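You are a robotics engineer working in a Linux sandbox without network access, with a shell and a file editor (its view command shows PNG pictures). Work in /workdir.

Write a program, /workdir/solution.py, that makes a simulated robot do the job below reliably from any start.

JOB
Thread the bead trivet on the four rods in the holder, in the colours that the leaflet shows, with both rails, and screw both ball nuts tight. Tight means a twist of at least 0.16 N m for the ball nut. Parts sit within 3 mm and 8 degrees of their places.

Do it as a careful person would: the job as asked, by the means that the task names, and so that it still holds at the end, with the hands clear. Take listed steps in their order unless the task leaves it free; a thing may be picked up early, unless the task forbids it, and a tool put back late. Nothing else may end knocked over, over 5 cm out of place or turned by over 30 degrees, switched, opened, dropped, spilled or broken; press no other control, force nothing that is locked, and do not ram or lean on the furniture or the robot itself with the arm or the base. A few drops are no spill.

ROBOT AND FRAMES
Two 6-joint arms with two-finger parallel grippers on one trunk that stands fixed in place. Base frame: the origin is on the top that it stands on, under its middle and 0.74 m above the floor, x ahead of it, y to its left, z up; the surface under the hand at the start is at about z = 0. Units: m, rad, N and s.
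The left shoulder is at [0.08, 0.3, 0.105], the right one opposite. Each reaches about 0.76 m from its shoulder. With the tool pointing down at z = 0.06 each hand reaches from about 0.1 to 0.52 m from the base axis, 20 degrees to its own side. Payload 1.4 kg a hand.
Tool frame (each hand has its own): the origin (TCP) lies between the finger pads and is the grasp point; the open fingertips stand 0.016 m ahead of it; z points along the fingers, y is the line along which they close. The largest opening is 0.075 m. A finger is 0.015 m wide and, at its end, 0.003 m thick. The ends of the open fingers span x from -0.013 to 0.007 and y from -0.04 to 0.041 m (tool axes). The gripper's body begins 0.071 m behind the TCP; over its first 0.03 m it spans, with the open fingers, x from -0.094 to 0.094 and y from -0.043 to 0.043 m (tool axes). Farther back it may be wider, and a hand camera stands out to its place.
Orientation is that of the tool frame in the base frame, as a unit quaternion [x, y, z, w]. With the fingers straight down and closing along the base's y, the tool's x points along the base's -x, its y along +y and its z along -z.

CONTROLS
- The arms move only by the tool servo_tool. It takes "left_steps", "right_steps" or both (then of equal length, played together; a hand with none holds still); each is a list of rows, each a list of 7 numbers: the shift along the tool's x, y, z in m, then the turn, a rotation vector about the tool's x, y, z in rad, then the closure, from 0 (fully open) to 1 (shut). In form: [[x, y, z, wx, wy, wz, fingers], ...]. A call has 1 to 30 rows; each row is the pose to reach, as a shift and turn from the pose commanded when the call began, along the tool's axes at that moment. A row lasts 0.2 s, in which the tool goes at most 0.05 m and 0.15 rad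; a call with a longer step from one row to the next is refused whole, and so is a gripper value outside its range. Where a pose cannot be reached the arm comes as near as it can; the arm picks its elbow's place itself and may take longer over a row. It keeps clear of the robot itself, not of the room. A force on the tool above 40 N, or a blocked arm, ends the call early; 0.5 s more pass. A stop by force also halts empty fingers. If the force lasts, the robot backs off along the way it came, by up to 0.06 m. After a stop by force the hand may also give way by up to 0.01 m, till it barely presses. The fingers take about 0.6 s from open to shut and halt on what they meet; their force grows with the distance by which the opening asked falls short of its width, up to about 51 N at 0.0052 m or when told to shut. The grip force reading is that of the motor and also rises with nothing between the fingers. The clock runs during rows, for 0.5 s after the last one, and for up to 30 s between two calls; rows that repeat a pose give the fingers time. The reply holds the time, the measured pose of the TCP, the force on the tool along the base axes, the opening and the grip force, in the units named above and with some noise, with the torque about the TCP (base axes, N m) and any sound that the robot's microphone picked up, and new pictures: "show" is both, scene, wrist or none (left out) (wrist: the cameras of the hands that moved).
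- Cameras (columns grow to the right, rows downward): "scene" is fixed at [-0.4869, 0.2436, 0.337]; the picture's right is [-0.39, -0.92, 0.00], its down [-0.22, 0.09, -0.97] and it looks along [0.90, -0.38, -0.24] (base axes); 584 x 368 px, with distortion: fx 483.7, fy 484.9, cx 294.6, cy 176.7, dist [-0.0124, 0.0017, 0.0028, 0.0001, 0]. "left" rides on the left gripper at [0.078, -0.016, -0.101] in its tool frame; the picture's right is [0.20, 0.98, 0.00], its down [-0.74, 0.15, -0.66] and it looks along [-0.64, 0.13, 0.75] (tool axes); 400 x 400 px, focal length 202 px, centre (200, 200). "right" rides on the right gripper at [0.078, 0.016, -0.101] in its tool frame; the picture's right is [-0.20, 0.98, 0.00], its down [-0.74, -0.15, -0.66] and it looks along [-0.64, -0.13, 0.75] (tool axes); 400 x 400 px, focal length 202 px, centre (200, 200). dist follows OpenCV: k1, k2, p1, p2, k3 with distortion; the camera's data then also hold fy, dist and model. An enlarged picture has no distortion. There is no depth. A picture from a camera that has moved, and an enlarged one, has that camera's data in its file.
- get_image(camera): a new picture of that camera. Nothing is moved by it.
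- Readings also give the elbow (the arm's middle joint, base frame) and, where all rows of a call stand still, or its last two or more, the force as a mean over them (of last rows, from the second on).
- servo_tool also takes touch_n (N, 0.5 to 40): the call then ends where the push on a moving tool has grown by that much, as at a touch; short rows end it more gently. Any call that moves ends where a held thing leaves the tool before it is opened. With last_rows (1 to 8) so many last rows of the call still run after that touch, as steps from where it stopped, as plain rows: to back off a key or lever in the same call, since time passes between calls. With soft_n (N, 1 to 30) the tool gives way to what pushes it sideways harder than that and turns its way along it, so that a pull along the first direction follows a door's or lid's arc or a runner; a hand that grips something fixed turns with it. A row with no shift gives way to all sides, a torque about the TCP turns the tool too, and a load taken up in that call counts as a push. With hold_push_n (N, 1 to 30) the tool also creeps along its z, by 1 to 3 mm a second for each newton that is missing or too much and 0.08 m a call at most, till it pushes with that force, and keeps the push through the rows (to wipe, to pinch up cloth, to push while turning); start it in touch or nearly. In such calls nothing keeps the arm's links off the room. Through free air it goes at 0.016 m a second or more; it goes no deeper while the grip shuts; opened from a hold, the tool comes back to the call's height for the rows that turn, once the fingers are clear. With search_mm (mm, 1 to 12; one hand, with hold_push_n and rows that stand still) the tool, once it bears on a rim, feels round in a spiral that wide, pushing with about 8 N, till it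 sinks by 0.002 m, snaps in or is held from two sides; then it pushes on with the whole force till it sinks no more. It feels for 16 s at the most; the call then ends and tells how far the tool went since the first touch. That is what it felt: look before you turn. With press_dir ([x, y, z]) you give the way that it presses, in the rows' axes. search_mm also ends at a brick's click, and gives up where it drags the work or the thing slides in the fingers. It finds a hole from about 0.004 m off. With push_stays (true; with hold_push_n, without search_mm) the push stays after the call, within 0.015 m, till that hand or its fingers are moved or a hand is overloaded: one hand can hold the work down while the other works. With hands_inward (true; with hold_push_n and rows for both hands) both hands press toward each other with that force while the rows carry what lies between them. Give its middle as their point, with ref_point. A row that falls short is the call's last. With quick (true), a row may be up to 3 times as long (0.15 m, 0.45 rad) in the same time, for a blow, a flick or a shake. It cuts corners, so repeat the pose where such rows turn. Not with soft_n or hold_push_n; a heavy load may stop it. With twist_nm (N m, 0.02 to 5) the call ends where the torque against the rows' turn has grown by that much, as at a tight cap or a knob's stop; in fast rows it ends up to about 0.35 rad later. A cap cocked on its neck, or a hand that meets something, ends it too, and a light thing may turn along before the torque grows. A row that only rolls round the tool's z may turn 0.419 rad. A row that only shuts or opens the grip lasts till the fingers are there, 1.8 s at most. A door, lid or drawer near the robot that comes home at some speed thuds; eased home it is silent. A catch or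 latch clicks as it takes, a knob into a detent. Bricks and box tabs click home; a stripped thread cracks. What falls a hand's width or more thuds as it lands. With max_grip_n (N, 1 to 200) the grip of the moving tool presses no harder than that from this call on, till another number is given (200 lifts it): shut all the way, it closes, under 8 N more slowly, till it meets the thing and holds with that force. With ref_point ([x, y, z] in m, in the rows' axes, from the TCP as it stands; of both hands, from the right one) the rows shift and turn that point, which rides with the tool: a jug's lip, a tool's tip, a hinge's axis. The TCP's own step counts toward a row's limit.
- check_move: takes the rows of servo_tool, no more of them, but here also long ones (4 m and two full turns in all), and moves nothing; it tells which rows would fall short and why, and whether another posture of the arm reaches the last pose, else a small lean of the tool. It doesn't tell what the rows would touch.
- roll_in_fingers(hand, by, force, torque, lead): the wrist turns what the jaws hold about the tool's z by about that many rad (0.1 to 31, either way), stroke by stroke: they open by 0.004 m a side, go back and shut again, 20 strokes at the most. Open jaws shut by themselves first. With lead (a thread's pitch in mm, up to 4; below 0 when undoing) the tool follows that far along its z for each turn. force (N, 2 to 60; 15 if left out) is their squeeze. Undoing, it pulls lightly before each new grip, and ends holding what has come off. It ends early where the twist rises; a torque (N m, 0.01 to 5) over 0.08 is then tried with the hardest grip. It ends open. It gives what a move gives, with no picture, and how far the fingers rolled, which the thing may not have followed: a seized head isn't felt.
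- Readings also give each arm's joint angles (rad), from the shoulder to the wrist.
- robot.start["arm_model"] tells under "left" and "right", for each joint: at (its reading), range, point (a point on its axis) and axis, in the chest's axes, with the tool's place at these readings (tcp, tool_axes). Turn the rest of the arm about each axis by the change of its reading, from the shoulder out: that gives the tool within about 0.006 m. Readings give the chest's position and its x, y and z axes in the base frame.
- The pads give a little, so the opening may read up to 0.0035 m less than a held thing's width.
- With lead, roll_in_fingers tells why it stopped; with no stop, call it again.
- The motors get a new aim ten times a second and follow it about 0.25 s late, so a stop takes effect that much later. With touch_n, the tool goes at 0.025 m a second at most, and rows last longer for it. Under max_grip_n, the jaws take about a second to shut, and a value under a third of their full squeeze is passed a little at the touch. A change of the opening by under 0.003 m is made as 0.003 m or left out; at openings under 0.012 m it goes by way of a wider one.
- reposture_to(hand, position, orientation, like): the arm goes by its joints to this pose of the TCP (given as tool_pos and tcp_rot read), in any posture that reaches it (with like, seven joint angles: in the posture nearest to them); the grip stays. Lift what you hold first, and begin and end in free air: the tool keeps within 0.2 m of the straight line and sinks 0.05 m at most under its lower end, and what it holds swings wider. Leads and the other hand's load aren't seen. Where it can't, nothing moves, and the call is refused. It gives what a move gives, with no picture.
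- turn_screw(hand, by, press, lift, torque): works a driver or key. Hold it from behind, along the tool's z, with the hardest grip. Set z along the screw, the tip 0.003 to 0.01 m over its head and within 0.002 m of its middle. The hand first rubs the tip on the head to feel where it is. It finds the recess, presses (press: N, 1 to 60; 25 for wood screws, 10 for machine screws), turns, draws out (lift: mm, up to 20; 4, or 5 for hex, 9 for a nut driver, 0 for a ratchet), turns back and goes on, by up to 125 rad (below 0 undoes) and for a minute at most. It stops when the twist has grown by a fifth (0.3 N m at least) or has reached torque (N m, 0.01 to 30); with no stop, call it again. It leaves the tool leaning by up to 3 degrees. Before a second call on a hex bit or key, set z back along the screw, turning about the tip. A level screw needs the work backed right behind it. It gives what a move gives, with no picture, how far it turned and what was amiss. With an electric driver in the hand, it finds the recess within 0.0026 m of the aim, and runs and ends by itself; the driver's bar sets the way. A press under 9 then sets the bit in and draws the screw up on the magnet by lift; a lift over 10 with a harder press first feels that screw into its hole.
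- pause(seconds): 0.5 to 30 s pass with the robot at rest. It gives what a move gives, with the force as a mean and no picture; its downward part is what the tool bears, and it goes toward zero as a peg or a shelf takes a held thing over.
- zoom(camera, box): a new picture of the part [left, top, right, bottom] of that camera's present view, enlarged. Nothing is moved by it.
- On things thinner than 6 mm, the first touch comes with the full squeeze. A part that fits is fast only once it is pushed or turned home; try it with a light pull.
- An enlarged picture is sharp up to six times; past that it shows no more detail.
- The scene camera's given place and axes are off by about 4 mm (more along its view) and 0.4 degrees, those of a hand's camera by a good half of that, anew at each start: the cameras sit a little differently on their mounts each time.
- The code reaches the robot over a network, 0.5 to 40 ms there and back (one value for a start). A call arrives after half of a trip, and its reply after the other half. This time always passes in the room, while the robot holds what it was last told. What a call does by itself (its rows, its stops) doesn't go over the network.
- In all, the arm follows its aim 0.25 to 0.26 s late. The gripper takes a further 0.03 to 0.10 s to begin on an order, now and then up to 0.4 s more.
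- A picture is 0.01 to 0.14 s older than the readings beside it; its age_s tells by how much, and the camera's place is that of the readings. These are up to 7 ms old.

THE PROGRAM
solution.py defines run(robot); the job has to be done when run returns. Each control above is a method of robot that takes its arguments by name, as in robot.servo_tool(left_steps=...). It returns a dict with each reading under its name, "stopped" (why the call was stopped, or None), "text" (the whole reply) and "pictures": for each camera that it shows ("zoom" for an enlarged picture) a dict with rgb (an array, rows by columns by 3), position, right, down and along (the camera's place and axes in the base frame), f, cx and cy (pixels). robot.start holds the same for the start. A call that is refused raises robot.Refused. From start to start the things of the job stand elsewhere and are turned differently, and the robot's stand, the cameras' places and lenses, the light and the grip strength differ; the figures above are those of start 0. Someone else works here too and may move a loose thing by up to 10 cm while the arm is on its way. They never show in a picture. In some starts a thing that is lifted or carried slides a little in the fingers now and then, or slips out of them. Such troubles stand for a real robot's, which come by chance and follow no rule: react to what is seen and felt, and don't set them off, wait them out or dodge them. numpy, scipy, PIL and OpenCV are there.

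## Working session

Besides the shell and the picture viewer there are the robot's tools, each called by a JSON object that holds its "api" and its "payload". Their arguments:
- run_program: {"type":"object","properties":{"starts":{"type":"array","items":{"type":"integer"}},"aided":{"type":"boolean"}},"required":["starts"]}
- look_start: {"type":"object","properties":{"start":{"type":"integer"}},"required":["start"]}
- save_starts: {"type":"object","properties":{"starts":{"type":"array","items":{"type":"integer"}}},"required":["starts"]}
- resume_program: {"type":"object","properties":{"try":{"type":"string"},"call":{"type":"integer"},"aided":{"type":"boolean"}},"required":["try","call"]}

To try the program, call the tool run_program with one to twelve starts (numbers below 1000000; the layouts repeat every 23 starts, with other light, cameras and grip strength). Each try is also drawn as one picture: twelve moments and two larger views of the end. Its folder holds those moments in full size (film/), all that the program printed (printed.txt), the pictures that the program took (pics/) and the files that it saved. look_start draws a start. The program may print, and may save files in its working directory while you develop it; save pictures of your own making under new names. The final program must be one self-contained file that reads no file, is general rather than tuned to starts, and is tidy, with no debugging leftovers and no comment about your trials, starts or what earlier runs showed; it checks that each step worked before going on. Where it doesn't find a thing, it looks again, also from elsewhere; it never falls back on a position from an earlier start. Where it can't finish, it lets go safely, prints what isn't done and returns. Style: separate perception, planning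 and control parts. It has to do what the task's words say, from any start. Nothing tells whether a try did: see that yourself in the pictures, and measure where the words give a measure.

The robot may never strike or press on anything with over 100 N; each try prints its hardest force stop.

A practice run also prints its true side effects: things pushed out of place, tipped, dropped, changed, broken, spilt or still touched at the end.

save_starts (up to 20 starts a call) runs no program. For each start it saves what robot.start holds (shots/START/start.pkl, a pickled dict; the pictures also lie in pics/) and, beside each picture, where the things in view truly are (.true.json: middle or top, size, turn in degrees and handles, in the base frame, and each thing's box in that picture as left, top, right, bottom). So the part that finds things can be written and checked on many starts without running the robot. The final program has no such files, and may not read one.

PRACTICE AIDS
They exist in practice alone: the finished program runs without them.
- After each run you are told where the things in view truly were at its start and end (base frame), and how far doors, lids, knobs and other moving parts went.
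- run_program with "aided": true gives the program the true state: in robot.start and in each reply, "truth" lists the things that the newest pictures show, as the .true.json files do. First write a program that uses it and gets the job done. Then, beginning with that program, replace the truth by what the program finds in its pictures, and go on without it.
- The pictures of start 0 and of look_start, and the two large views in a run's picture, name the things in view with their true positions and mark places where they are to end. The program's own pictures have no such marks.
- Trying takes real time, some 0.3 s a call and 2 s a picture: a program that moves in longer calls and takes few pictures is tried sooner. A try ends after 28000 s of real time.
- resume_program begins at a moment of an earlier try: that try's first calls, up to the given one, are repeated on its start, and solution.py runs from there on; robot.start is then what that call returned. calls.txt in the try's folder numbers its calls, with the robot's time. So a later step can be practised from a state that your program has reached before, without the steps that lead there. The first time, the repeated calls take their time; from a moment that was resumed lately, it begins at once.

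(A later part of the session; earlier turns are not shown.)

View /workdir/runs/028_start56/film.png

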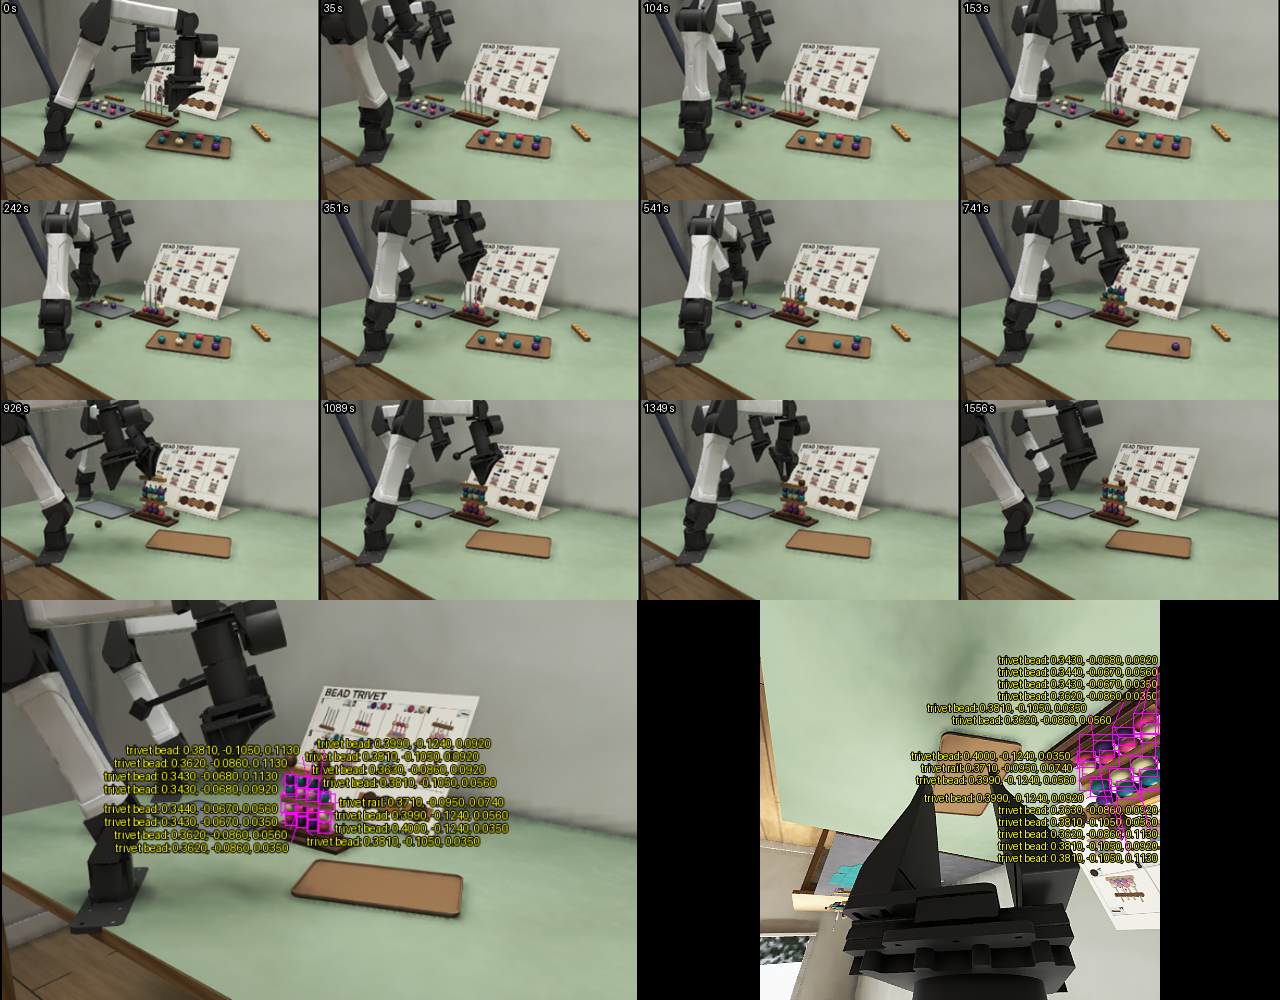

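```bash
cd /workdir && awk '$1>=296 && $1<=440' runs/028_start53/log.txt | cut -c1-200; echo; awk '$1>=700 && $1<=760' runs/028_start58/log.txt | cut -c1-200
```

```text
298   aimed [-0.  -0.2  0.  -1.6  0.7  3.1]
299   part sup 0.97 n 39 moved [-0.3  0.1  0.3  0.   0.   0. ]
299   axis 1.4 [ 1.2  0.7 57.3]
300   holder sup 0.87 n 372 doubt 0.18 moved [-0.5  0.1 -0.2  0.7 -0.5  1. ]
300   miss [-0.3 -0.3  0.   0.  -0.9  4.1]
302   part sup 0.95 n 39 moved [ 0.4 -0.1 -0.4  0.   0.   0. ]
303   holder sup 0.86 n 302 doubt 0.23 moved [ 0.1  0.8 -0.6 -5.6  0.4 -1.1]
303   sunk [ -1.   -1.4 -14.1] [0.2 0.3 0.5]
306   holder sup 0.89 n 297 doubt 0.24 moved [-0.4 -0.2  1.3  5.7 -2.1  3.3]
306   share 1.0
306 checkpoint
306 == rail [0, 1, 2, 3] left [296. 139.   0.] True 2.4
309   rail fits [(np.float64(0.95), 135), (np.float64(0.73), 122), (np.float64(0.7), 135)]
310   part sup 0.97 n 135 moved [ -0.2  -0.2   0.2 -19.4   3.7  -0.2]
317   part sup 0.96 n 135 moved [ 0.9  1.1  0.2 -5.3  1.   1.9]
317   at [ 0.4  1.4 -0.1 -4.5  1.5  2.7] elbow 2.51
318   down [ 0.3  1.4 -0.6 -6.8  1.6  2. ] [-0.1 -0.4  1.2]
322   part sup 0.90 n 82 moved [ 0.4 -0.2 -1.  -6.5  3.1 -0.9]
322   held [ 0.2 -0.   1.1] 0.0174
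327   part sup 0.91 n 82 moved [ 0.1 -0.  -0.   1.2 -1.9  0.1]
328   holder sup 0.91 n 234 doubt 0.41 moved [ -0.7   6.5   1.8 -38.5   0.2 -13.4]
346   aimed [ 0.  -0.8 -0.  -0.8 -2.  -1.8]
347   part sup 0.93 n 83 moved [ 0.   0.  -0.   1.  -0.9 -1.3]
348   holder sup 0.95 n 151 doubt 0.39 moved [ 0.5  0.5  0.1  0.4 -3.3  2. ]
348   miss [ 0.5 -0.4 -0.  -1.3 -4.3  1.5]
350   part sup 0.93 n 83 moved [-0.   0.   0.  -0.5 -0.4 -0.5]
351   holder sup 0.94 n 151 doubt 0.39 moved [ 0.7  0.6 -1.2  1.9  0.2  2.2]
351   sunk [ 0.3  0.2 -0.5] [-2.4  2.4  4.7]
352 !! the rail part has not gone onto its rod
359   part sup 0.93 n 82 moved [-0.   0.   0.  -0.1  0.3 -0.6]
360   holder sup 0.91 n 211 doubt 0.49 moved [-0.2 -1.1  0.9 -1.8  3.6 -4.1]
378   aimed [ 1.1 -0.9 -0.  -3.1 -3.   2.8]
379   part sup 0.95 n 82 moved [ 0.  -0.  -0.   0.5 -0.7 -1. ]
380   holder sup 0.91 n 153 doubt 0.39 moved [-0.1  0.5  0.1  0.3 -2.2  2.5]
380   miss [ 1.  -0.4 -0.  -3.2 -4.4  6.3]
398   aimed [-0.  -0.1 -0.  -0.2  1.3 -1.6]
399   part sup 0.95 n 82 moved [-0.  -0.   0.  -1.6  1.4 -0.9]
400   holder sup 0.92 n 154 doubt 0.38 moved [-0.2 -0.2  0.  -0.3 -1.3 -0.9]
400   miss [-0.2 -0.3 -0.   1.1 -1.3 -1.6]
402   part sup 0.94 n 82 moved [ 0.   0.   0.   1.6 -1.1 -0.4]
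403   holder sup 0.94 n 152 doubt 0.40 moved [-0.4  0.1 -0.7  1.8  0.2  1.7]
403   sunk [ 0.3 -0.4 -0.8] [-2.8  3.2  3.5]
404 !! the rail part has not gone onto its rod
411   part sup 0.95 n 82 moved [ 0.   0.  -0.   0.7 -0.6 -0.2]
412   holder sup 0.89 n 221 doubt 0.47 moved [ 0.2 -0.5  0.8 -1.3  2.7 -1.8]
430   aimed [-0.5 -0.3 -0.  -3.2  1.8 -2.5]
431   part sup 0.91 n 82 moved [-0.   0.   0.   0.  -0.1 -0.4]
432   holder sup 0.95 n 151 doubt 0.39 moved [ 0.3  0.4 -0.   0.2 -2.4  0.5]
432   miss [-0.2  0.1 -0.  -3.1 -0.5 -1.5]
434   part sup 0.82 n 82 moved [-0.   0.  -0.   1.2  0.2  0.1]
435   holder sup 0.86 n 159 doubt 0.31 moved [ 0.2  0.6 -0.   0.1  1.   2.6]
435   sunk [ -1.4   0.5 -19.4] [-1.2  1.3 -1.6]
438   holder sup 0.87 n 233 doubt 0.34 moved [-0.7 -0.7  0.4 -0.7  0.6 -2.1]
438   seen 0.59 135 [-0.1  0.2 -0.6  1.8 -8.2  3.8]
438 checkpoint
438 == teal [0] right [ 372. -346.    4.] True 0.6

709   part sup 0.97 n 72 moved [-0.7  2.7  1.   0.   0.   0. ]
709   at [-1.7  2.2 -0.   0.3  6.  -1. ] elbow 0.75
713   part sup 0.96 n 72 moved [ 0.2 -0.5 -0.1  0.   0.   0. ]
713   at [ 0.9 -0.4 -0.   0.4 -2.5  1. ] elbow 0.75
714   down [ 1.2 -0.4  0.1 -0.4 -1.8  1.3] [-3.5 -1.2  2.8]
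718   part sup 1.00 n 38 moved [ 0.9  0.1 -0.2  0.   0.   0. ]
718   axis 3.1 [ 3.1 -0.2 57.2]
718   held [-1.7 -0.1  1. ] 0.0238
723   part sup 0.84 n 38 moved [ 0.  -0.1  0.   0.   0.   0. ]
723   axis 3.1 [ 2.7 -1.5 57.2]
724   holder sup 0.82 n 275 doubt 0.22 moved [  1.1  -3.1  -0.8 -10.5  14.3   0.7]
727   aimed [-0.2 -0.7  0.  -3.6 -2.4 -1.1]
728   part sup 0.82 n 38 moved [ 0.  -0.1  0.   0.   0.   0. ]
728   axis 2.6 [ 2.5  0.5 57.2]
729   holder sup 0.86 n 288 doubt 0.20 moved [-0.4  0.9  0.  -0.9 -0.9  3.7]
729   miss [-0.7  0.2  0.  -4.5 -3.4  2.6]
731   part sup 0.89 n 38 moved [-0.   0.1 -0.   0.   0.   0. ]
732   holder sup 0.73 n 285 doubt 0.26 moved [  4.9   6.   -3.  -36.2  39.   10.7]
732   sunk [-1.   0.5  1.7] [-0.6 -1.1  6.9]
733 !! the teal part has not gone onto its rod
740   part sup 0.97 n 38 moved [-0.1  0.   0.   0.   0.   0. ]
740   axis 2.7 [ 2.6 -1.  57.2]
741   holder sup 0.76 n 242 doubt 0.27 moved [ -6.6  -3.5   3.   46.  -64.8 -12. ]
747   aimed [ 0.2 -0.7 -0.  -0.8  0.8  1.5]
748   part sup 1.00 n 38 moved [-0.1  0.   0.   0.   0.   0. ]
748   axis 2.0 [ 2.  -0.1 57.3]
749   holder sup 0.68 n 247 doubt 0.40 moved [-0.3  0.3  0.3  1.3 -0.8  0.7]
749   miss [ 0.  -0.5 -0.  -0.1  0.6  2.2]
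751   part sup 0.79 n 38 moved [-0.1  0.   0.1  0.   0.   0. ]
752   holder sup 0.84 n 217 doubt 0.26 moved [  4.4   4.3   0.4 -26.9  42.2  -0.4]
752   sunk [ -2.   -0.6 -13.6] [ 0.6 -0.9  0.5]
755   holder sup 0.86 n 232 doubt 0.36 moved [ -3.4  -4.5  -0.1  31.5 -33.    2. ]
755   share 0.9090909090909091
755 checkpoint
755 == purple [3] right [112.  72.   4.] True 0.7
758   part sup 0.86 n 72 moved [ 2.4 -9.5  9.   0.   0.   0. ]
758   stands 3
```

```bash
cd /workdir && cat src/00_head.py src/10_geometry.py src/15_shapes.py src/20_view.py
```

```text
"""Threads a bead trivet on the four rods of its holder and screws both ball nuts tight."""

import itertools
from contextlib import suppress
from dataclasses import dataclass, field
from functools import cached_property, lru_cache, partial

import cv2
import numpy as np
from scipy import ndimage
from scipy.optimize import least_squares
from scipy.sparse.csgraph import dijkstra
from scipy.spatial import ConvexHull, cKDTree
from scipy.spatial.distance import cdist
from scipy.spatial.transform import Rotation


# ======================================================================================
# Geometry and kinematics
# ======================================================================================

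UP = np.array([0.0, 0.0, 1.0])


def unit(v):
    v = np.asarray(v, float)
    return v / np.maximum(np.linalg.norm(v, axis=-1, keepdims=True), 1e-12)


def rot(vector):
    return Rotation.from_rotvec(vector).as_matrix()


def rotvec(matrix):
    return Rotation.from_matrix(matrix).as_rotvec()


def about(axis, angle):
    """Rotation matrices about base axis 0, 1 or 2, for one angle or an array of them."""
    angle = np.asarray(angle, float)
    out = np.zeros(angle.shape + (3, 3))
    i, j = (axis + 1) % 3, (axis + 2) % 3
    out[..., axis, axis] = 1.0
    out[..., i, i] = out[..., j, j] = np.cos(angle)
    out[..., j, i] = np.sin(angle)
    out[..., i, j] = -np.sin(angle)
    return out


def frame(rotation=None, origin=(0.0, 0.0, 0.0)):
    """Homogeneous transforms from rotations and origins (either may be an array of them)."""
    rotation = np.eye(3) if rotation is None else np.asarray(rotation)
    origin = np.asarray(origin, float)
    out = np.zeros(np.broadcast_shapes(rotation.shape[:-2], origin.shape[:-1]) + (4, 4))
    out[..., :3, :3] = rotation
    out[..., :3, 3] = origin
    out[..., 3, 3] = 1.0
    return out


def level_frame(x, y, yaw, z=0.0):
    return frame(about(2, yaw), np.stack(np.broadcast_arrays(x, y, z), -1))


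def inverse(pose):
    back = np.swapaxes(pose[..., :3, :3], -1, -2)
    return frame(back, -np.einsum("...ij,...j->...i", back, pose[..., :3, 3]))


def carry(pose, points):
    """Points given in a frame, expressed in that frame's parent."""
    points = np.asarray(points, float)
    if pose.ndim == 2:
        return points @ pose[:3, :3].T + pose[:3, 3]
    return points @ np.swapaxes(pose[..., :3, :3], -1, -2) + pose[..., None, :3, 3]


def shifted(pose, offset):
    return frame(pose[..., :3, :3], pose[..., :3, 3] + offset)


def nudged(pose, twist):
    """The pose turned and shifted a little along its own axes."""
    return pose @ frame(rot(twist[:3]), twist[3:])


def gap_between(pose, goal, point=(0.0, 0.0, 0.0)):
    """The shift of a point and the turn, both in the parent's axes, that lead from a pose to a goal."""
    return np.r_[carry(goal, point) - carry(pose, point), rotvec(goal[:3, :3] @ pose[:3, :3].T)]


def heading(vector):
    return np.arctan2(vector[..., 1], vector[..., 0])


def wrap(angle, period=2 * np.pi):
    return (angle + period / 2) % period - period / 2


def angle_between(a, b):
    return np.arccos(np.clip(np.sum(unit(a) * unit(b), -1), -1.0, 1.0))


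def hand_axes(yaw, tilt, lean=0.0):
    """Tool axes for fingers that point down, tilted toward the heading yaw and leaned sideways."""
    return about(2, yaw) @ about(1, -np.asarray(tilt)) @ about(0, lean) @ np.diag([-1.0, 1.0, -1.0])


class Chain:
    """Closed-form kinematics of one arm: a yaw joint, three pitch joints, a swing and a roll."""

    JOINTS = [0, 1, 3, 4, 5, 6]
    SQUARE = np.array([0.0, 0.0, np.pi / 2, np.pi / 2, np.pi / 2, 0.0])
    LEAST_BEND = 0.52  # with a straighter elbow the tool's reading no longer fixes the posture

    def __init__(self, model, chest):
        turns = self.SQUARE - np.array(model["at"])[self.JOINTS]
        moved, points, axes = np.eye(4), [], []
        for joint, turn in zip(self.JOINTS, turns):
            point, axis = np.array(model["point"][joint]) + chest, unit(model["axis"][joint])
            points.append(carry(moved, point))
            axes.append(moved[:3, :3] @ axis)
            moved = moved @ frame(rot(axis * turn), point - rot(axis * turn) @ point)
        flat = np.array([1.0, 0.0, 1.0])
        wrist = np.array([points[5][0], points[0][1], points[4][2]])
        self.limits = np.array(model["range"])[self.JOINTS]
        self.limits[2, 0] = self.LEAST_BEND
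        self.signs = np.sign([axes[0][2], axes[1][1], axes[2][1], axes[3][1], axes[4][0], axes[5][2]])
        self.foot = points[0] * [1.0, 1.0, 0.0]
        self.links = [(b - a) * flat for a, b in zip([self.foot] + points[1:4], points[1:4] + [wrist])]
        self.tool = frame(hand_axes(0.0, 0.0), (carry(moved, np.array(model["tcp"]) + chest) - wrist) * flat)

    def skeleton(self, q):
        """Shoulder, elbow, forearm end and wrist, and the pose of the tool."""
        a = (np.asarray(q) - self.SQUARE) * self.signs
        axes = about(2, a[..., 0])
        points = [self.foot + axes @ self.links[0]]
        for k in (1, 2, 3):
            axes = axes @ about(1, a[..., k])
            points.append(points[-1] + axes @ self.links[k])
        axes = axes @ about(0, a[..., 4]) @ about(2, a[..., 5])
        return np.stack(points, -2), frame(axes, points[-1]) @ self.tool

    def forward(self, q):
        return self.skeleton(q)[1]

    def solve(self, pose):
        """Joint angles for tool poses, elbow up; NaN where the arm is too short."""
        wrist = pose @ inverse(self.tool)
        reach = wrist[..., :3, 3] - self.foot
        yaw = heading(reach)
        axes = about(2, -yaw) @ wrist[..., :3, :3]
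        pitch = np.arctan2(axes[..., 0, 2], axes[..., 2, 2])
        swing = -np.arcsin(np.clip(axes[..., 1, 2], -1.0, 1.0))
        roll = np.arctan2(axes[..., 1, 0], axes[..., 1, 1])
        shoulder, upper, fore, drop = (link[0] + 1j * link[2] for link in self.links)
        span = np.hypot(reach[..., 0], reach[..., 1]) + 1j * reach[..., 2]
        span = span - shoulder - drop * np.exp(-1j * pitch)
        cosine = (abs(span) ** 2 + abs(upper) ** 2 - abs(fore) ** 2) / (2 * abs(span) * abs(upper))
        spread = np.where(np.abs(cosine) < 1, np.arccos(np.clip(cosine, -1.0, 1.0)), np.nan)
        first = np.angle(upper) - np.angle(span) - spread
        with np.errstate(invalid="ignore"):
            second = wrap(np.angle(fore) - np.angle(span - upper * np.exp(-1j * first)) - first)
        a = np.stack([yaw, first, second, pitch - first - second, swing, roll], -1)
        return self.SQUARE + a * self.signs

    def slack(self, q):
        """Distance of the tightest joint from its limit; negative where the pose is out of reach."""
        room = np.minimum(q - self.limits[:, 0], self.limits[:, 1] - q)
        return np.nan_to_num(room.min(-1), nan=-1.0)

    def jacobian(self, q, point=(0.0, 0.0, 0.0)):
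        """Shift of a point of the tool (rows 0-2) and turn of the tool (rows 3-5) per joint."""
        step = 1e-5
        here, there = self.forward(q), self.forward(q + step * np.eye(6))
        shift = carry(there, [point])[:, 0] - carry(here, point)
        return np.hstack([shift, rotvec(there[:, :3, :3] @ here[:3, :3].T)]).T / step

    def fuse(self, q, pose):
        """The joint angles that agree best with both the joints' and the tool's readings."""
        error = gap_between(self.forward(q), pose)
        weights = np.repeat([8.0, 1.0], 3)
        design = np.vstack([self.jacobian(q) * weights[:, None], np.eye(6)])
        return q + np.linalg.lstsq(design, np.r_[error * weights, np.zeros(6)], rcond=None)[0]


# ======================================================================================
# Shapes of the parts and of the gripper
# ======================================================================================

COLOURS = ("pink", "purple", "teal", "cream")
BEAD_RADIUS, BEAD_HEIGHT, BEAD_STRETCH = 0.0125, 0.022, 1.023
NUT_RADIUS, NUT_DEPTH, NUT_STRETCH = 0.013, 0.0112, 1.052
THREAD_LEAD = 0.001
SLANT = 0.42  # a bead or nut that leans less than this drops onto its flat end
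RAIL = np.array([0.1178, 0.018, 0.014])
TRAY_HEIGHT = 0.004
PLATE = np.array([0.1893, 0.0695, 0.0094])
PLATE_FOOT, SCREW, SCREW_RADIUS = 0.002, np.array([0.0838, 0.0, 0.0119]), 0.004
SOCKET = np.array([0.143, 0.043, 0.024])
ROD_RADIUS, TIP_RADIUS, RAIL_HOLE, PITCH = 0.003, 0.0019, 0.0036, 0.02655
ROD_TIPS = np.c_[(np.arange(4) - 1.5) * PITCH, np.zeros(4), [0.1476, 0.1381, 0.1381, 0.1476]]
SHEET, SHEET_SLOPE, SHEET_STAND = (0.420, 0.297), np.radians(60), 0.2
FULL_OPENING, FINGERTIP = 0.075, np.array([0.0061, 0.0017, 0.0149])


def corners(low, high):
    return np.array(np.meshgrid(*zip(low, high), indexing="ij")).reshape(3, -1).T


def ring(count):
    angles = np.arange(count) * 2 * np.pi / count
    return np.stack([np.cos(angles), np.sin(angles)], -1)


def finger(sign, opening):
    """Corners of one finger in the tool frame."""
    sections = [(0.016, -0.007, 0.003), (-0.013, -0.024, 0.007), (-0.060, -0.064, 0.025)]
    return np.array([[x, sign * (opening / 2 + y), z]
                     for z, back, thickness in sections for x in (back, 0.007) for y in (0.0, thickness)])


def gripper_pieces(opening):
    """Convex pieces of the gripper in the tool frame: both fingers and the palm."""
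    half = max(0.043, opening / 2 + 0.027)
    return [finger(-1, opening), finger(1, opening),
            corners([-0.094, -half, -0.095], [0.007, half, -0.061])]


def on_sheet(across, up):
    """Points of the leaflet's sheet, measured from its lower left corner, in the leaflet's frame."""
    across, up = np.broadcast_arrays(across, up)
    return np.stack([across - SHEET[0] / 2, up * np.cos(SHEET_SLOPE), up * np.sin(SHEET_SLOPE)], -1)


def leaflet_corners():
    sheet = on_sheet([0, SHEET[0], 0, SHEET[0]], [0, 0, SHEET[1], SHEET[1]])
    return np.vstack([sheet, sheet[:2] + [0, SHEET_STAND, 0]])


def box_corners(size, floor=0.0):
    return corners([-size[0] / 2, -size[1] / 2, floor], [size[0] / 2, size[1] / 2, floor + size[2]])


# ======================================================================================
# Perception
# ======================================================================================

class Calibration:
    """Where an arm's tool and camera truly are, given what its joints read.

    The values are an offset for each joint, a twist of the tool and a shift of the arm's foot."""

    SPREAD = np.r_[0.02, 0.015, 0.02, np.full(3, 0.05), np.full(3, 0.006), np.full(3, 0.001), 0.008, 0.005, 0.003]

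    def __init__(self, chain, mount):
        self.chain, self.nominal_mount, self.mount = chain, mount, mount
        self.values = np.zeros(len(self.SPREAD))

    def tool(self, q, values=None):
        v = self.values if values is None else values
        return shifted(nudged(self.chain.forward(q + v[:6]), v[6:12]), v[12:])

    def camera(self, q, values=None):
        return self.tool(q, values) @ self.mount

    def joints(self, pose):
        """The joint readings at which the tool truly has this pose."""
        v = self.values
        return self.chain.solve(shifted(pose, -v[12:]) @ inverse(nudged(np.eye(4), v[6:12]))) - v[:6]


def camera_pose(picture):
    axes = np.column_stack([picture["right"], picture["down"], picture["along"]])
    return frame(Rotation.from_matrix(axes).as_matrix(), picture["position"])


def tint(rgb):
    """Two numbers that tell a colour whatever its shade: red over green and blue over green."""
    return np.log((rgb[..., [0, 2]] + 0.04) / (rgb[..., 1:2] + 0.04))


class View:
    """One picture of a hand camera, with the pose from which it was taken."""

    def __init__(self, picture, calibration, opening):
        self.calibration = calibration
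        self.focal, self.middle = picture["f"], np.array([picture["cx"], picture["cy"]])
        self.joints = calibration.chain.solve(camera_pose(picture) @ inverse(calibration.nominal_mount))
        self.pose, self.opening = calibration.camera(self.joints), opening
        self.rgb = picture["rgb"].astype(np.float32) / 255
        self.lab = cv2.cvtColor(self.rgb, cv2.COLOR_RGB2Lab) * np.float32([0.5, 1, 1])
        self.size = np.array(self.rgb.shape[1::-1])
        self.clear = np.ones(self.rgb.shape[:2], np.uint8)
        for piece in gripper_pieces(opening):
            self.cover(self.clear, carry(inverse(calibration.mount), piece), 0.012)

    @cached_property
    def surfaces(self):
        """How much each pixel looks like wood, like the table and like paper."""
        red, blue = np.moveaxis(tint(cv2.GaussianBlur(self.rgb, (0, 0), 0.7)), -1, 0)
        wood = np.clip((red - 0.3 * blue - 0.13) / 0.1, 0, 1) * (blue < 0.08)
        green = np.clip((-0.5 * (red + blue) - 0.03) / 0.04, 0, 1) * np.clip((0.1 - red) / 0.06, 0, 1)
        paper = (1 - wood) * (1 - green) * np.clip((self.rgb[..., 1] - 0.25) / 0.15, 0, 1)
        return np.dstack([wood, green * (1 - wood), paper]).astype(np.float32)

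    def hide(self, points):
        """Takes what a convex body of the base frame covers out of the usable picture."""
        self.cover(self.clear, carry(inverse(self.pose), points))

    def cover(self, mask, points, margin=0.0):
        """Blanks the outline of a convex body, given in the camera's frame, in a mask."""
        points = points[points[:, 2] > 0.005]
        if len(points) > 2:
            hull = cv2.convexHull(np.round(self.pixels(points) - 0.5).astype(np.int32))
            cv2.fillConvexPoly(mask, hull, 0)
            if margin:
                cv2.polylines(mask, [hull], True, 0, int(2 * margin * self.focal) + 1)

    def rays(self, pixels):
        flat = (np.asarray(pixels) - self.middle) / self.focal
        return unit(np.concatenate([flat, np.ones(flat.shape[:-1] + (1,))], -1))

    def pixels(self, points):
        """Where points of the camera's frame appear."""
        return points[..., :2] / np.maximum(points[..., 2:], 1e-4) * self.focal + self.middle

    def project(self, points):
        """Where points of the base frame appear."""
        return self.pixels(carry(inverse(self.pose), points))

    def ground(self, rays, height):
        """Where rays meet a level plane, and how far away."""
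        rays = rays @ self.pose[:3, :3].T
        distance = (height - self.pose[2, 3]) / np.minimum(rays[..., 2], -1e-3)
        return self.pose[:3, 3] + rays * distance[..., None], distance

    def sample(self, image, pixels, border=cv2.BORDER_REPLICATE):
        flat = (pixels.reshape(-1, 2) - 0.5).astype(np.float32)
        padded = np.resize(flat, (len(flat) // 1024 + 1, 1024, 2))
        values = cv2.remap(image, padded, None, cv2.INTER_LINEAR, borderMode=border)
        return values.reshape((-1,) + image.shape[2:])[:len(flat)].reshape(pixels.shape[:-1] + image.shape[2:])

    def shows(self, pixels):
        return self.sample(self.clear, pixels, cv2.BORDER_CONSTANT) > 0

    def grid(self, step):
        return np.stack(np.meshgrid(*(np.arange(step / 2, n, step) for n in self.size)), -1)


def crest(profiles, middle, reach):
    """Offset from the middle and height of each profile's highest point within reach of it."""
    window = profiles[:, middle - reach:middle + reach + 1]
    peak = np.clip(window.argmax(1), 1, 2 * reach - 1)
    before, top, after = (window[np.arange(len(window)), peak + k] for k in (-1, 0, 1))
    fine = np.clip((after - before) / np.maximum(2 * (2 * top - before - after), 1e-9), -1, 1)
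    return peak - reach + fine, top
```

```bash
cd /workdir && cat src/22_balls.py src/24_calibrate.py src/26_patterns.py
```

```text
# ---------------------------------------------------------------- beads and ball nuts

BEARINGS, SIZES = 64, np.linspace(0.4, 1.6, 97)
LOOKS = [("pink", [0.88, 0.3, -0.35], [0.11, 0.09, 0.12]), ("purple", [0.35, 0.6, -0.47], [0.09, 0.12, 0.12]),
         ("teal", [-0.75, 0.0, -0.25], [0.16, 0.06, 0.12]), ("nut", [0.33, -0.28, -0.42], [0.08, 0.07, 0.07]),
         ("cream", [0.07, -0.22, -0.06], [0.05, 0.07, 0.06]), ("cream", [0.13, -0.31, -0.22], [0.04, 0.045, 0.06]),
         ("", [0.3, -0.52, -0.17], [0.06, 0.08, 0.08])]


@dataclass(eq=False)
class Ball:
    """The round outline of a bead or nut in one view."""
    view: View
    ray: np.ndarray
    angle: float
    support: float
    kind: str

    @property
    def radius(self):
        return NUT_RADIUS if self.kind == "nut" else BEAD_RADIUS

    @property
    def height(self):
        return NUT_DEPTH if self.kind == "nut" else TRAY_HEIGHT + BEAD_HEIGHT / 2

    @property
    def local(self):
        """The middle in the camera's frame, as the outline's size gives it."""
        return self.ray * self.radius / np.sin(self.angle)

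    @property
    def place(self):
        """The middle in the base frame, if the ball lies on the table or on a tray."""
        return self.view.ground(self.ray, self.height)[0]

    @property
    def distance(self):
        return self.view.ground(self.ray, self.height)[1]

    @property
    def excess(self):
        """How much larger the outline is than that of such a ball lying there, as a share."""
        return np.sin(self.angle) * self.distance / self.radius - 1


def cone(ray, angles, count):
    """Directions round rays: an axis of `count` bearings, then one for the angles."""
    first = unit(np.cross(ray, [0.0, 1.0, 0.0]))
    across = ring(count) @ np.stack([first, np.cross(ray, first)], -2)
    angles = np.asarray(angles)[..., None, :, None]
    return np.cos(angles) * ray[..., None, None, :] + np.sin(angles) * across[..., None, :], across


def outline_edges(view, ray, angle):
    """Edge strength round a guessed outline by bearing and size, and how far each bearing counts."""
    directions, across = cone(ray, angle * SIZES, BEARINGS)
    pixels = view.pixels(directions)
    colours = view.sample(view.lab, pixels)
    blur, modes = (0.6, max(1.2, 40 / (view.focal * angle)), 0), ("wrap", "nearest", "nearest")
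    radial, around = (np.linalg.norm(ndimage.gaussian_filter(colours, blur, order, mode=modes), axis=2)
                      for order in ((0, 1, 0), (1, 0, 0)))
    radial, around = radial / (SIZES[1] - SIZES[0]), around * BEARINGS / (2 * np.pi)
    lit = np.clip(1.2 + 2.5 * across @ view.pose[2, :3], 0.1, 1.0)
    return radial, around, lit, view.shows(pixels[:, len(SIZES) // 2]), across


def fit_outline(view, ray, angle, reach=0.36, growth=0.2):
    """Fits a ball's outline near a guessed one; its lit upper side counts most."""
    design, bearings = np.c_[ring(BEARINGS), np.ones(BEARINGS)], np.arange(BEARINGS)
    for spread in ((reach, growth), (0.09, 0.06), None, None):
        radial, around, lit, seen, across = outline_edges(view, ray, angle)
        if (lit * seen).sum() < 12:
            return None
        if spread:
            shifts, sizes = np.linspace(-1, 1, 15) * spread[0], 1 + np.linspace(-1, 1, 11) * spread[1]
            tries = np.array(np.meshgrid(shifts, shifts, sizes)).reshape(3, -1).T
            votes = np.sqrt(np.maximum(radial - 1.5 * around, 0)) * (lit * seen)[:, None]
            cells = np.clip(np.round((tries @ design.T - SIZES[0]) / (SIZES[1] - SIZES[0])), 0, len(SIZES) - 1)
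            answer = tries[votes[bearings, cells.astype(int)].sum(1).argmax()]
        else:
            offsets, strength = crest(radial, len(SIZES) // 2, 8)
            sizes = 1 + offsets * (SIZES[1] - SIZES[0])
            trust = lit * seen * np.minimum(strength / np.percentile(strength[seen], 70), 1.0)
            answer = np.array([0.0, 0.0, 1.0])
            for scale in (0.04, 0.03, 0.02, 0.02):
                weights = trust / (1 + ((sizes - design @ answer) / scale) ** 2)
                answer = np.linalg.lstsq(design * weights[:, None], sizes * weights, rcond=None)[0]
        ray = unit(ray + angle * (answer[0] * across[0] + answer[1] * across[BEARINGS // 4]))
        angle = angle * np.clip(answer[2], 0.7, 1.3)
    fitting = np.abs(sizes - design @ answer) < 0.025 + 0.25 / (angle * view.focal)
    fitting &= around[:, len(SIZES) // 2] < 0.3 * strength
    support = (fitting * lit * seen).sum() / max((lit * seen).sum(), 0.7 * lit.sum())
    return Ball(view, ray, angle, support, name_colour(ball_colour(view, ray, angle)))


def name_colour(rgb, dimness=1.0):
    """The kind of part that has this colour, or "" if none has; with dimness, its brightness counts less."""
    look = np.r_[tint(rgb), 0.3 * np.log(rgb[1] + 0.04)]
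    gap, kind = min((np.linalg.norm((look - usual) / spread / [1, 1, dimness]), kind) for kind, usual, spread in LOOKS)
    return kind if gap < 4.5 else ""


def ball_colour(view, ray, angle):
    pixels = view.pixels(cone(ray, angle * np.array([0.35, 0.55, 0.75]), 16)[0]).reshape(-1, 2)
    seen = view.shows(pixels)
    return np.median(view.sample(view.rgb, pixels[seen] if seen.sum() > 8 else pixels), 0)


def find_balls(view, scales=(0.85, 1.0, 1.18)):
    """Outlines of everything in the view that looks like a ball of a bead's size on the table."""
    step = max(2, int(view.focal / 130))
    grid = view.grid(step)
    rays = view.rays(grid)
    distance = view.ground(rays, BEAD_RADIUS)[1]
    likely = (distance < 0.75) & view.shows(grid)
    smooth = cv2.GaussianBlur(view.lab, (0, 0), 0.4 * step)
    scores = np.zeros((len(scales),) + likely.shape)
    for score, scale in zip(scores, scales):
        angles = (scale * BEAD_RADIUS / distance[likely])[:, None] * [0.65, 1.35]
        colours = view.sample(smooth, view.pixels(cone(rays[likely], angles, 12)[0]))
        inside = np.median(colours[:, :, 0], 1, keepdims=True)
        contrast = np.sort(np.linalg.norm(colours[:, :, 1] - inside, axis=2), 1)
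        mottle = np.sort(np.linalg.norm(colours[:, :, 0] - inside, axis=2), 1)
        score[likely] = contrast[:, 1:5].mean(1) - mottle[:, 6:9].mean(1)
    best = scores.max(0)
    peaks = np.argwhere((best == ndimage.maximum_filter(best, 7)) & (best > 2.0))
    balls = []
    for row, column in sorted(map(tuple, peaks), key=lambda at: -best[at])[:40]:
        angle = scales[scores[:, row, column].argmax()] * BEAD_RADIUS / distance[row, column]
        ray = rays[row, column]
        if name_colour(ball_colour(view, ray, angle)) and all(angle_between(ray, b.ray) > angle for b in balls):
            ball = fit_outline(view, ray, angle)
            if ball and ball.kind and ball.support > 0.62:
                balls.append(ball)
    return balls


def expected_ball(view, part):
    """The outline, however faint, of a bead or nut near where it should be; None if none of its kind is there."""
    local = carry(inverse(view.pose), part.middle)
    ray, angle = unit(local), np.arcsin(BEAD_RADIUS / np.linalg.norm(local))
    balls = [fit_outline(view, guess, angle) for guess in [ray, *cone(ray, [0.65 * angle], 6)[0][:, 0]]]
    balls = [ball for ball in balls if ball and ball.kind == part.kind and abs(ball.excess) < 0.15]
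    return max((ball for ball in balls if ball.support > 0.42), key=lambda ball: ball.support, default=None)


# ---------------------------------------------------------------- self-calibration on fingertips and beads

def find_mount(views):
    """Where the camera sits on the hand, from the tips of the fingers: all that stays dark in every view."""
    view, nominal = views[0], views[0].calibration.nominal_mount
    brightest = np.sort([v.lab[..., 0] for v in views], 0)[-2]
    steps = np.arange(-10, 10, 0.125)
    tips, rays = np.array([FINGERTIP * [1, sign, 1] + [0, sign * view.opening / 2, 0] for sign in (-1, 1)]), []
    for tip in tips:
        end, root = view.pixels(carry(inverse(nominal), [tip, tip - [0.005, 0, 0.01]]))
        ahead = unit(end - root)
        grid = end + steps[:, None, None] * ahead + steps[:, None] * ahead[::-1] * [1, -1]
        patch = view.sample(brightest, grid)
        dark = patch < (np.percentile(patch, 3) + np.percentile(patch, 70)) / 2
        length = np.argmin(np.r_[dark.sum(1) > 8, False])
        if not 16 < length < len(steps):
            return nominal
        rays.append(nominal[:3, :3] @ view.rays(grid[length - 12:length][dark[length - 12:length]].mean(0)))
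    across = np.eye(3) - np.einsum("ni,nj->nij", rays, rays)
    place = np.linalg.solve(across.sum(0), np.einsum("nij,nj->i", across, tips))
    return frame(nominal[:3, :3], place) if np.linalg.norm(place - nominal[:3, 3]) < 0.012 else nominal


def group(balls, gap):
    """Sorts sightings into one list for each ball, the nearest sighting first."""
    groups = []
    for ball in sorted(balls, key=lambda b: b.distance):
        fitting = [g for g in groups if g[0].kind == ball.kind and all(b.view is not ball.view for b in g)]
        gaps = [np.linalg.norm(g[0].place - ball.place) for g in fitting]
        if gaps and min(gaps) < gap:
            fitting[int(np.argmin(gaps))].append(ball)
        else:
            groups.append([ball])
    return groups


def rough_turn(calibration, beads):
    """The offsets of the wrist joints under which sightings from different postures coincide best."""
    views = list({id(b.view): b.view for b in beads}.values())
    joints, view_of = np.array([v.joints for v in views]), [views.index(b.view) for b in beads]
    rays = np.array([b.ray for b in beads])
    ranges = np.array([np.linalg.norm(b.local) for b in beads])
    kinds = np.array([b.kind for b in beads])
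    apart = cdist(joints[view_of], joints[view_of]) > 0.1
    first, second = np.nonzero(np.triu(apart & (kinds[:, None] == kinds)))
    steps = np.radians(np.arange(-7.5, 7.6, 1.25))
    turns = np.array(np.meshgrid(steps, steps, steps)).reshape(3, -1).T
    cameras = (calibration.chain.forward(joints + np.c_[0 * turns, turns][:, None]) @ calibration.mount)[:, view_of]
    origins, directions = cameras[..., :3, 3], (cameras[..., :3, :3] @ rays[:, :, None])[..., 0]
    distances = (beads[0].height - origins[..., 2]) / np.minimum(directions[..., 2], -1e-3)
    places = origins + directions * distances[..., None]
    sized = 1 / (1 + ((distances / ranges - 1) / 0.06) ** 2)
    gaps = np.linalg.norm(places[:, first] - places[:, second], axis=2) / (ranges[first] + ranges[second])
    score = (np.exp(-0.5 * (gaps / 0.015) ** 2) * sized[:, first] * sized[:, second]).sum(1) + sized.sum(1)
    return turns[score.argmax()]


def adjust(calibrations, tracks):
    """Refines the calibrations together with the places of the beads; returns the misfit in rad."""
    sightings = [(ball, k) for k, track in enumerate(tracks) for ball in track]
    views = list({id(ball.view): ball.view for ball, _ in sightings}.values())
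    view_of = np.array([views.index(ball.view) for ball, _ in sightings])
    track_of = np.array([k for _, k in sightings])
    rays, angles = np.array([b.ray for b, _ in sightings]), np.array([b.angle for b, _ in sightings])
    places, joints = np.array([track[0].place for track in tracks]), np.array([v.joints for v in views])
    owner = np.array([calibrations.index(v.calibration) for v in views])
    count = len(calibrations) * len(Calibration.SPREAD)

    def misfit(x):
        values = x[:count].reshape(len(calibrations), -1) * Calibration.SPREAD
        cameras = np.array([c.camera(joints, v) for c, v in zip(calibrations, values)])
        cameras = cameras[owner, np.arange(len(views))][view_of]
        beads = places + np.c_[x[count:].reshape(-1, 2) * 0.01, np.zeros(len(places))]
        local = np.einsum("nji,nj->ni", cameras[:, :3, :3], beads[track_of] - cameras[:, :3, 3])
        size = np.sin(angles) * np.linalg.norm(local, axis=1) / BEAD_RADIUS - 1
        errors = np.r_[(unit(local) - rays).ravel() / 0.003, (size + 0.03) / 0.05]
        return np.r_[errors / (1 + errors ** 2 / 4) ** 0.25, x[:count]]

    start = np.r_[np.ravel([c.values / c.SPREAD for c in calibrations]), np.zeros(2 * len(tracks))]
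    answer = least_squares(misfit, start, max_nfev=12)
    for calibration, values in zip(calibrations, answer.x[:count].reshape(len(calibrations), -1)):
        calibration.values = values * calibration.SPREAD
    return 0.003 * np.median(np.linalg.norm(answer.fun[:rays.size].reshape(-1, 3), axis=1))


def common_shift(first, second):
    """The shift that lays most beads of the second list on beads of their colour in the first."""
    shifts = np.array([a.place - b.place for a in first for b in second if a.kind == b.kind] + [np.zeros(3)])
    shifts = shifts[np.linalg.norm(shifts, axis=1) < 0.06]
    votes = np.exp(-0.5 * (np.linalg.norm(shifts[:, None] - shifts, axis=2) / 0.01) ** 2)
    best = votes[votes.sum(1).argmax()]
    return best @ shifts / best.sum()


def calibrate(calibrations, balls):
    """Finds how both arms err from beads seen in several postures; returns the misfit in rad."""
    def tracks(sightings, gap, least=2):
        for ball in sightings:
            ball.view.pose = ball.view.calibration.camera(ball.view.joints)
        usable = [b for b in sightings if abs(b.excess) < 0.15 and b.distance < 0.65]
        return [track for track in group(usable, gap) if len(track) >= least]

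    beads, maps = [b for b in balls if b.kind in COLOURS], []
    for calibration in calibrations:
        own = [b for b in beads if b.view.calibration is calibration]
        if len(own) < 8:
            return np.inf
        calibration.values = np.r_[np.zeros(3), rough_turn(calibration, own), np.zeros(9)]
        found = tracks(own, 0.022)
        if len(found) < 3:
            return np.inf
        adjust([calibration], found)
        maps.append([track[0] for track in tracks(own, 0.022, 1)])
    shift = common_shift(*maps)
    calibrations[0].values[12:] -= shift / 2
    calibrations[1].values[12:] += shift / 2
    adjust(calibrations, tracks(beads, 0.022))
    return adjust(calibrations, tracks(beads, 0.018))


# ---------------------------------------------------------------- finding holder, rails and leaflet

WOOD, TABLE, PAPER = range(3)


@dataclass
class Pattern:
    """What a standing thing looks like: groups of probes, each with the surface it should show.

    A probe is one point or several, of which one has to show that surface."""
    groups: list
    anchor: np.ndarray
    period: float

    def match(self, view, poses, stride=1):
        score, placed = 1.0, inverse(view.pose) @ poses
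        for surface, probes in self.groups:
            probes = probes[::stride]
            pixels = view.pixels(carry(placed, probes.reshape(-1, 3))).reshape(len(poses), len(probes), -1, 2)
            seen = view.shows(pixels).all(2)
            shown = view.sample(np.ascontiguousarray(view.surfaces[..., surface]), pixels).max(2)
            score = score * (shown * seen).sum(1) / np.maximum(seen.sum(1), 0.85 * len(probes))
        return score

    def search(self, view, count=3, reach=0.85):
        """The best standing places in one view, as (score, pose)."""
        grid = view.grid(2)
        grid = grid[(view.sample(view.surfaces, grid)[..., WOOD] > 0.7) & view.shows(grid)]
        places, distance = view.ground(view.rays(grid), self.anchor[2])
        places = np.unique(np.round(places[distance < reach, :2] / 0.008), axis=0) * 0.008
        yaws = np.arange(0, self.period, np.radians(10))
        tries = np.c_[np.repeat(places, len(yaws), 0), np.tile(yaws, len(places))]
        if not len(tries):
            return []
        tries = tries[np.argsort(-self.match(view, self.poses(tries), 3))[:400]]
        scores, found = self.match(view, self.poses(tries)), []
        while len(found) < count and scores.max() > 0.15:
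            best = tries[scores.argmax()]
            scores[np.linalg.norm(tries[:, :2] - best[:2], axis=1) < 0.05] = 0
            for step in (1.0, 0.5, 0.25):
                near = best + step * np.array([0.005, 0.005, 0.05]) * (np.indices((5, 5, 5)).reshape(3, -1).T - 2)
                weights = self.match(view, self.poses(near))
                best = np.average(near, 0, np.exp((weights - weights.max()) / 0.02))
            found.append((self.match(view, self.poses(best[None]))[0], self.poses(best)))
        return found

    def poses(self, tries):
        return level_frame(*np.moveaxis(tries, -1, 0)) @ frame(None, -self.anchor * [1, 1, 0])


def block_pattern(size, top, inset):
    """A wooden block on the table."""
    length, width = size[0] / 2, size[1] / 2
    along = np.linspace(-1, 1, 12)

    def round_it(x, y):
        return np.stack([np.stack(np.broadcast_arrays(x, y, z), -1) for z in (-0.004, top + 0.004)], 1)

    inside = np.stack([along * (length - 0.006), (width - inset) * (-1) ** np.arange(12), 0 * along + size[2] * 0.6], -1)
    sides = [round_it(along * length, sign * (width + 0.007)) for sign in (-1, 1)]
    ends = round_it(np.repeat([-1, 1], 3) * (length + 0.011), np.tile([0, -0.7, 0.7], 2) * width)
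    return Pattern([(WOOD, inside[:, None]), (TABLE, sides[0]), (TABLE, sides[1]), (TABLE, ends)],
                   np.array([0, 0, size[2] * 0.6]), np.pi)


def leaflet_pattern():
    """The sheet's lower half: two drawings on white paper, with the table before it."""
    across = np.linspace(0.012, SHEET[0] - 0.012, 15)
    drawn = on_sheet(np.linspace(0.235, 0.39, 9), 0.044)
    blank = np.vstack([on_sheet(across, 0.012), on_sheet([0.19, 0.205, 0.06, 0.03], 0.044),
                       on_sheet([0.32, 0.35, 0.38], 0.075)])
    before = on_sheet(across, 0.0) - [0, 0.012, 0]
    return Pattern([(WOOD, drawn[:, None]), (PAPER, blank[:, None]), (TABLE, before[:, None])],
                   drawn.mean(0), 2 * np.pi)


RAIL_PATTERN = block_pattern(RAIL, RAIL[2], RAIL[1] / 2 - 0.003)
HOLDER_PATTERN = block_pattern(PLATE, PLATE[2] + 0.004, 0.008)
LEAFLET_PATTERN = leaflet_pattern()


def find_standing(pattern, views):
    """Places where the views show the pattern, as (weight of evidence, pose), the surest first."""
    found = [(score, np.linalg.norm(pose[:3, 3] - view.pose[:3, 3]), pose)
             for view in views for score, pose in pattern.search(view) if score > 0.5]
    places = []
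    for score, distance, pose in sorted(found, key=lambda f: f[1] / f[0] ** 2):
        same = [place for place in places if np.linalg.norm(place[1][:3, 3] - pose[:3, 3]) < 0.045]
        if same:
            same[0][0] += score ** 6
        else:
            places.append([score ** 6, pose])
    return sorted(map(tuple, places), key=lambda place: -place[0])
```

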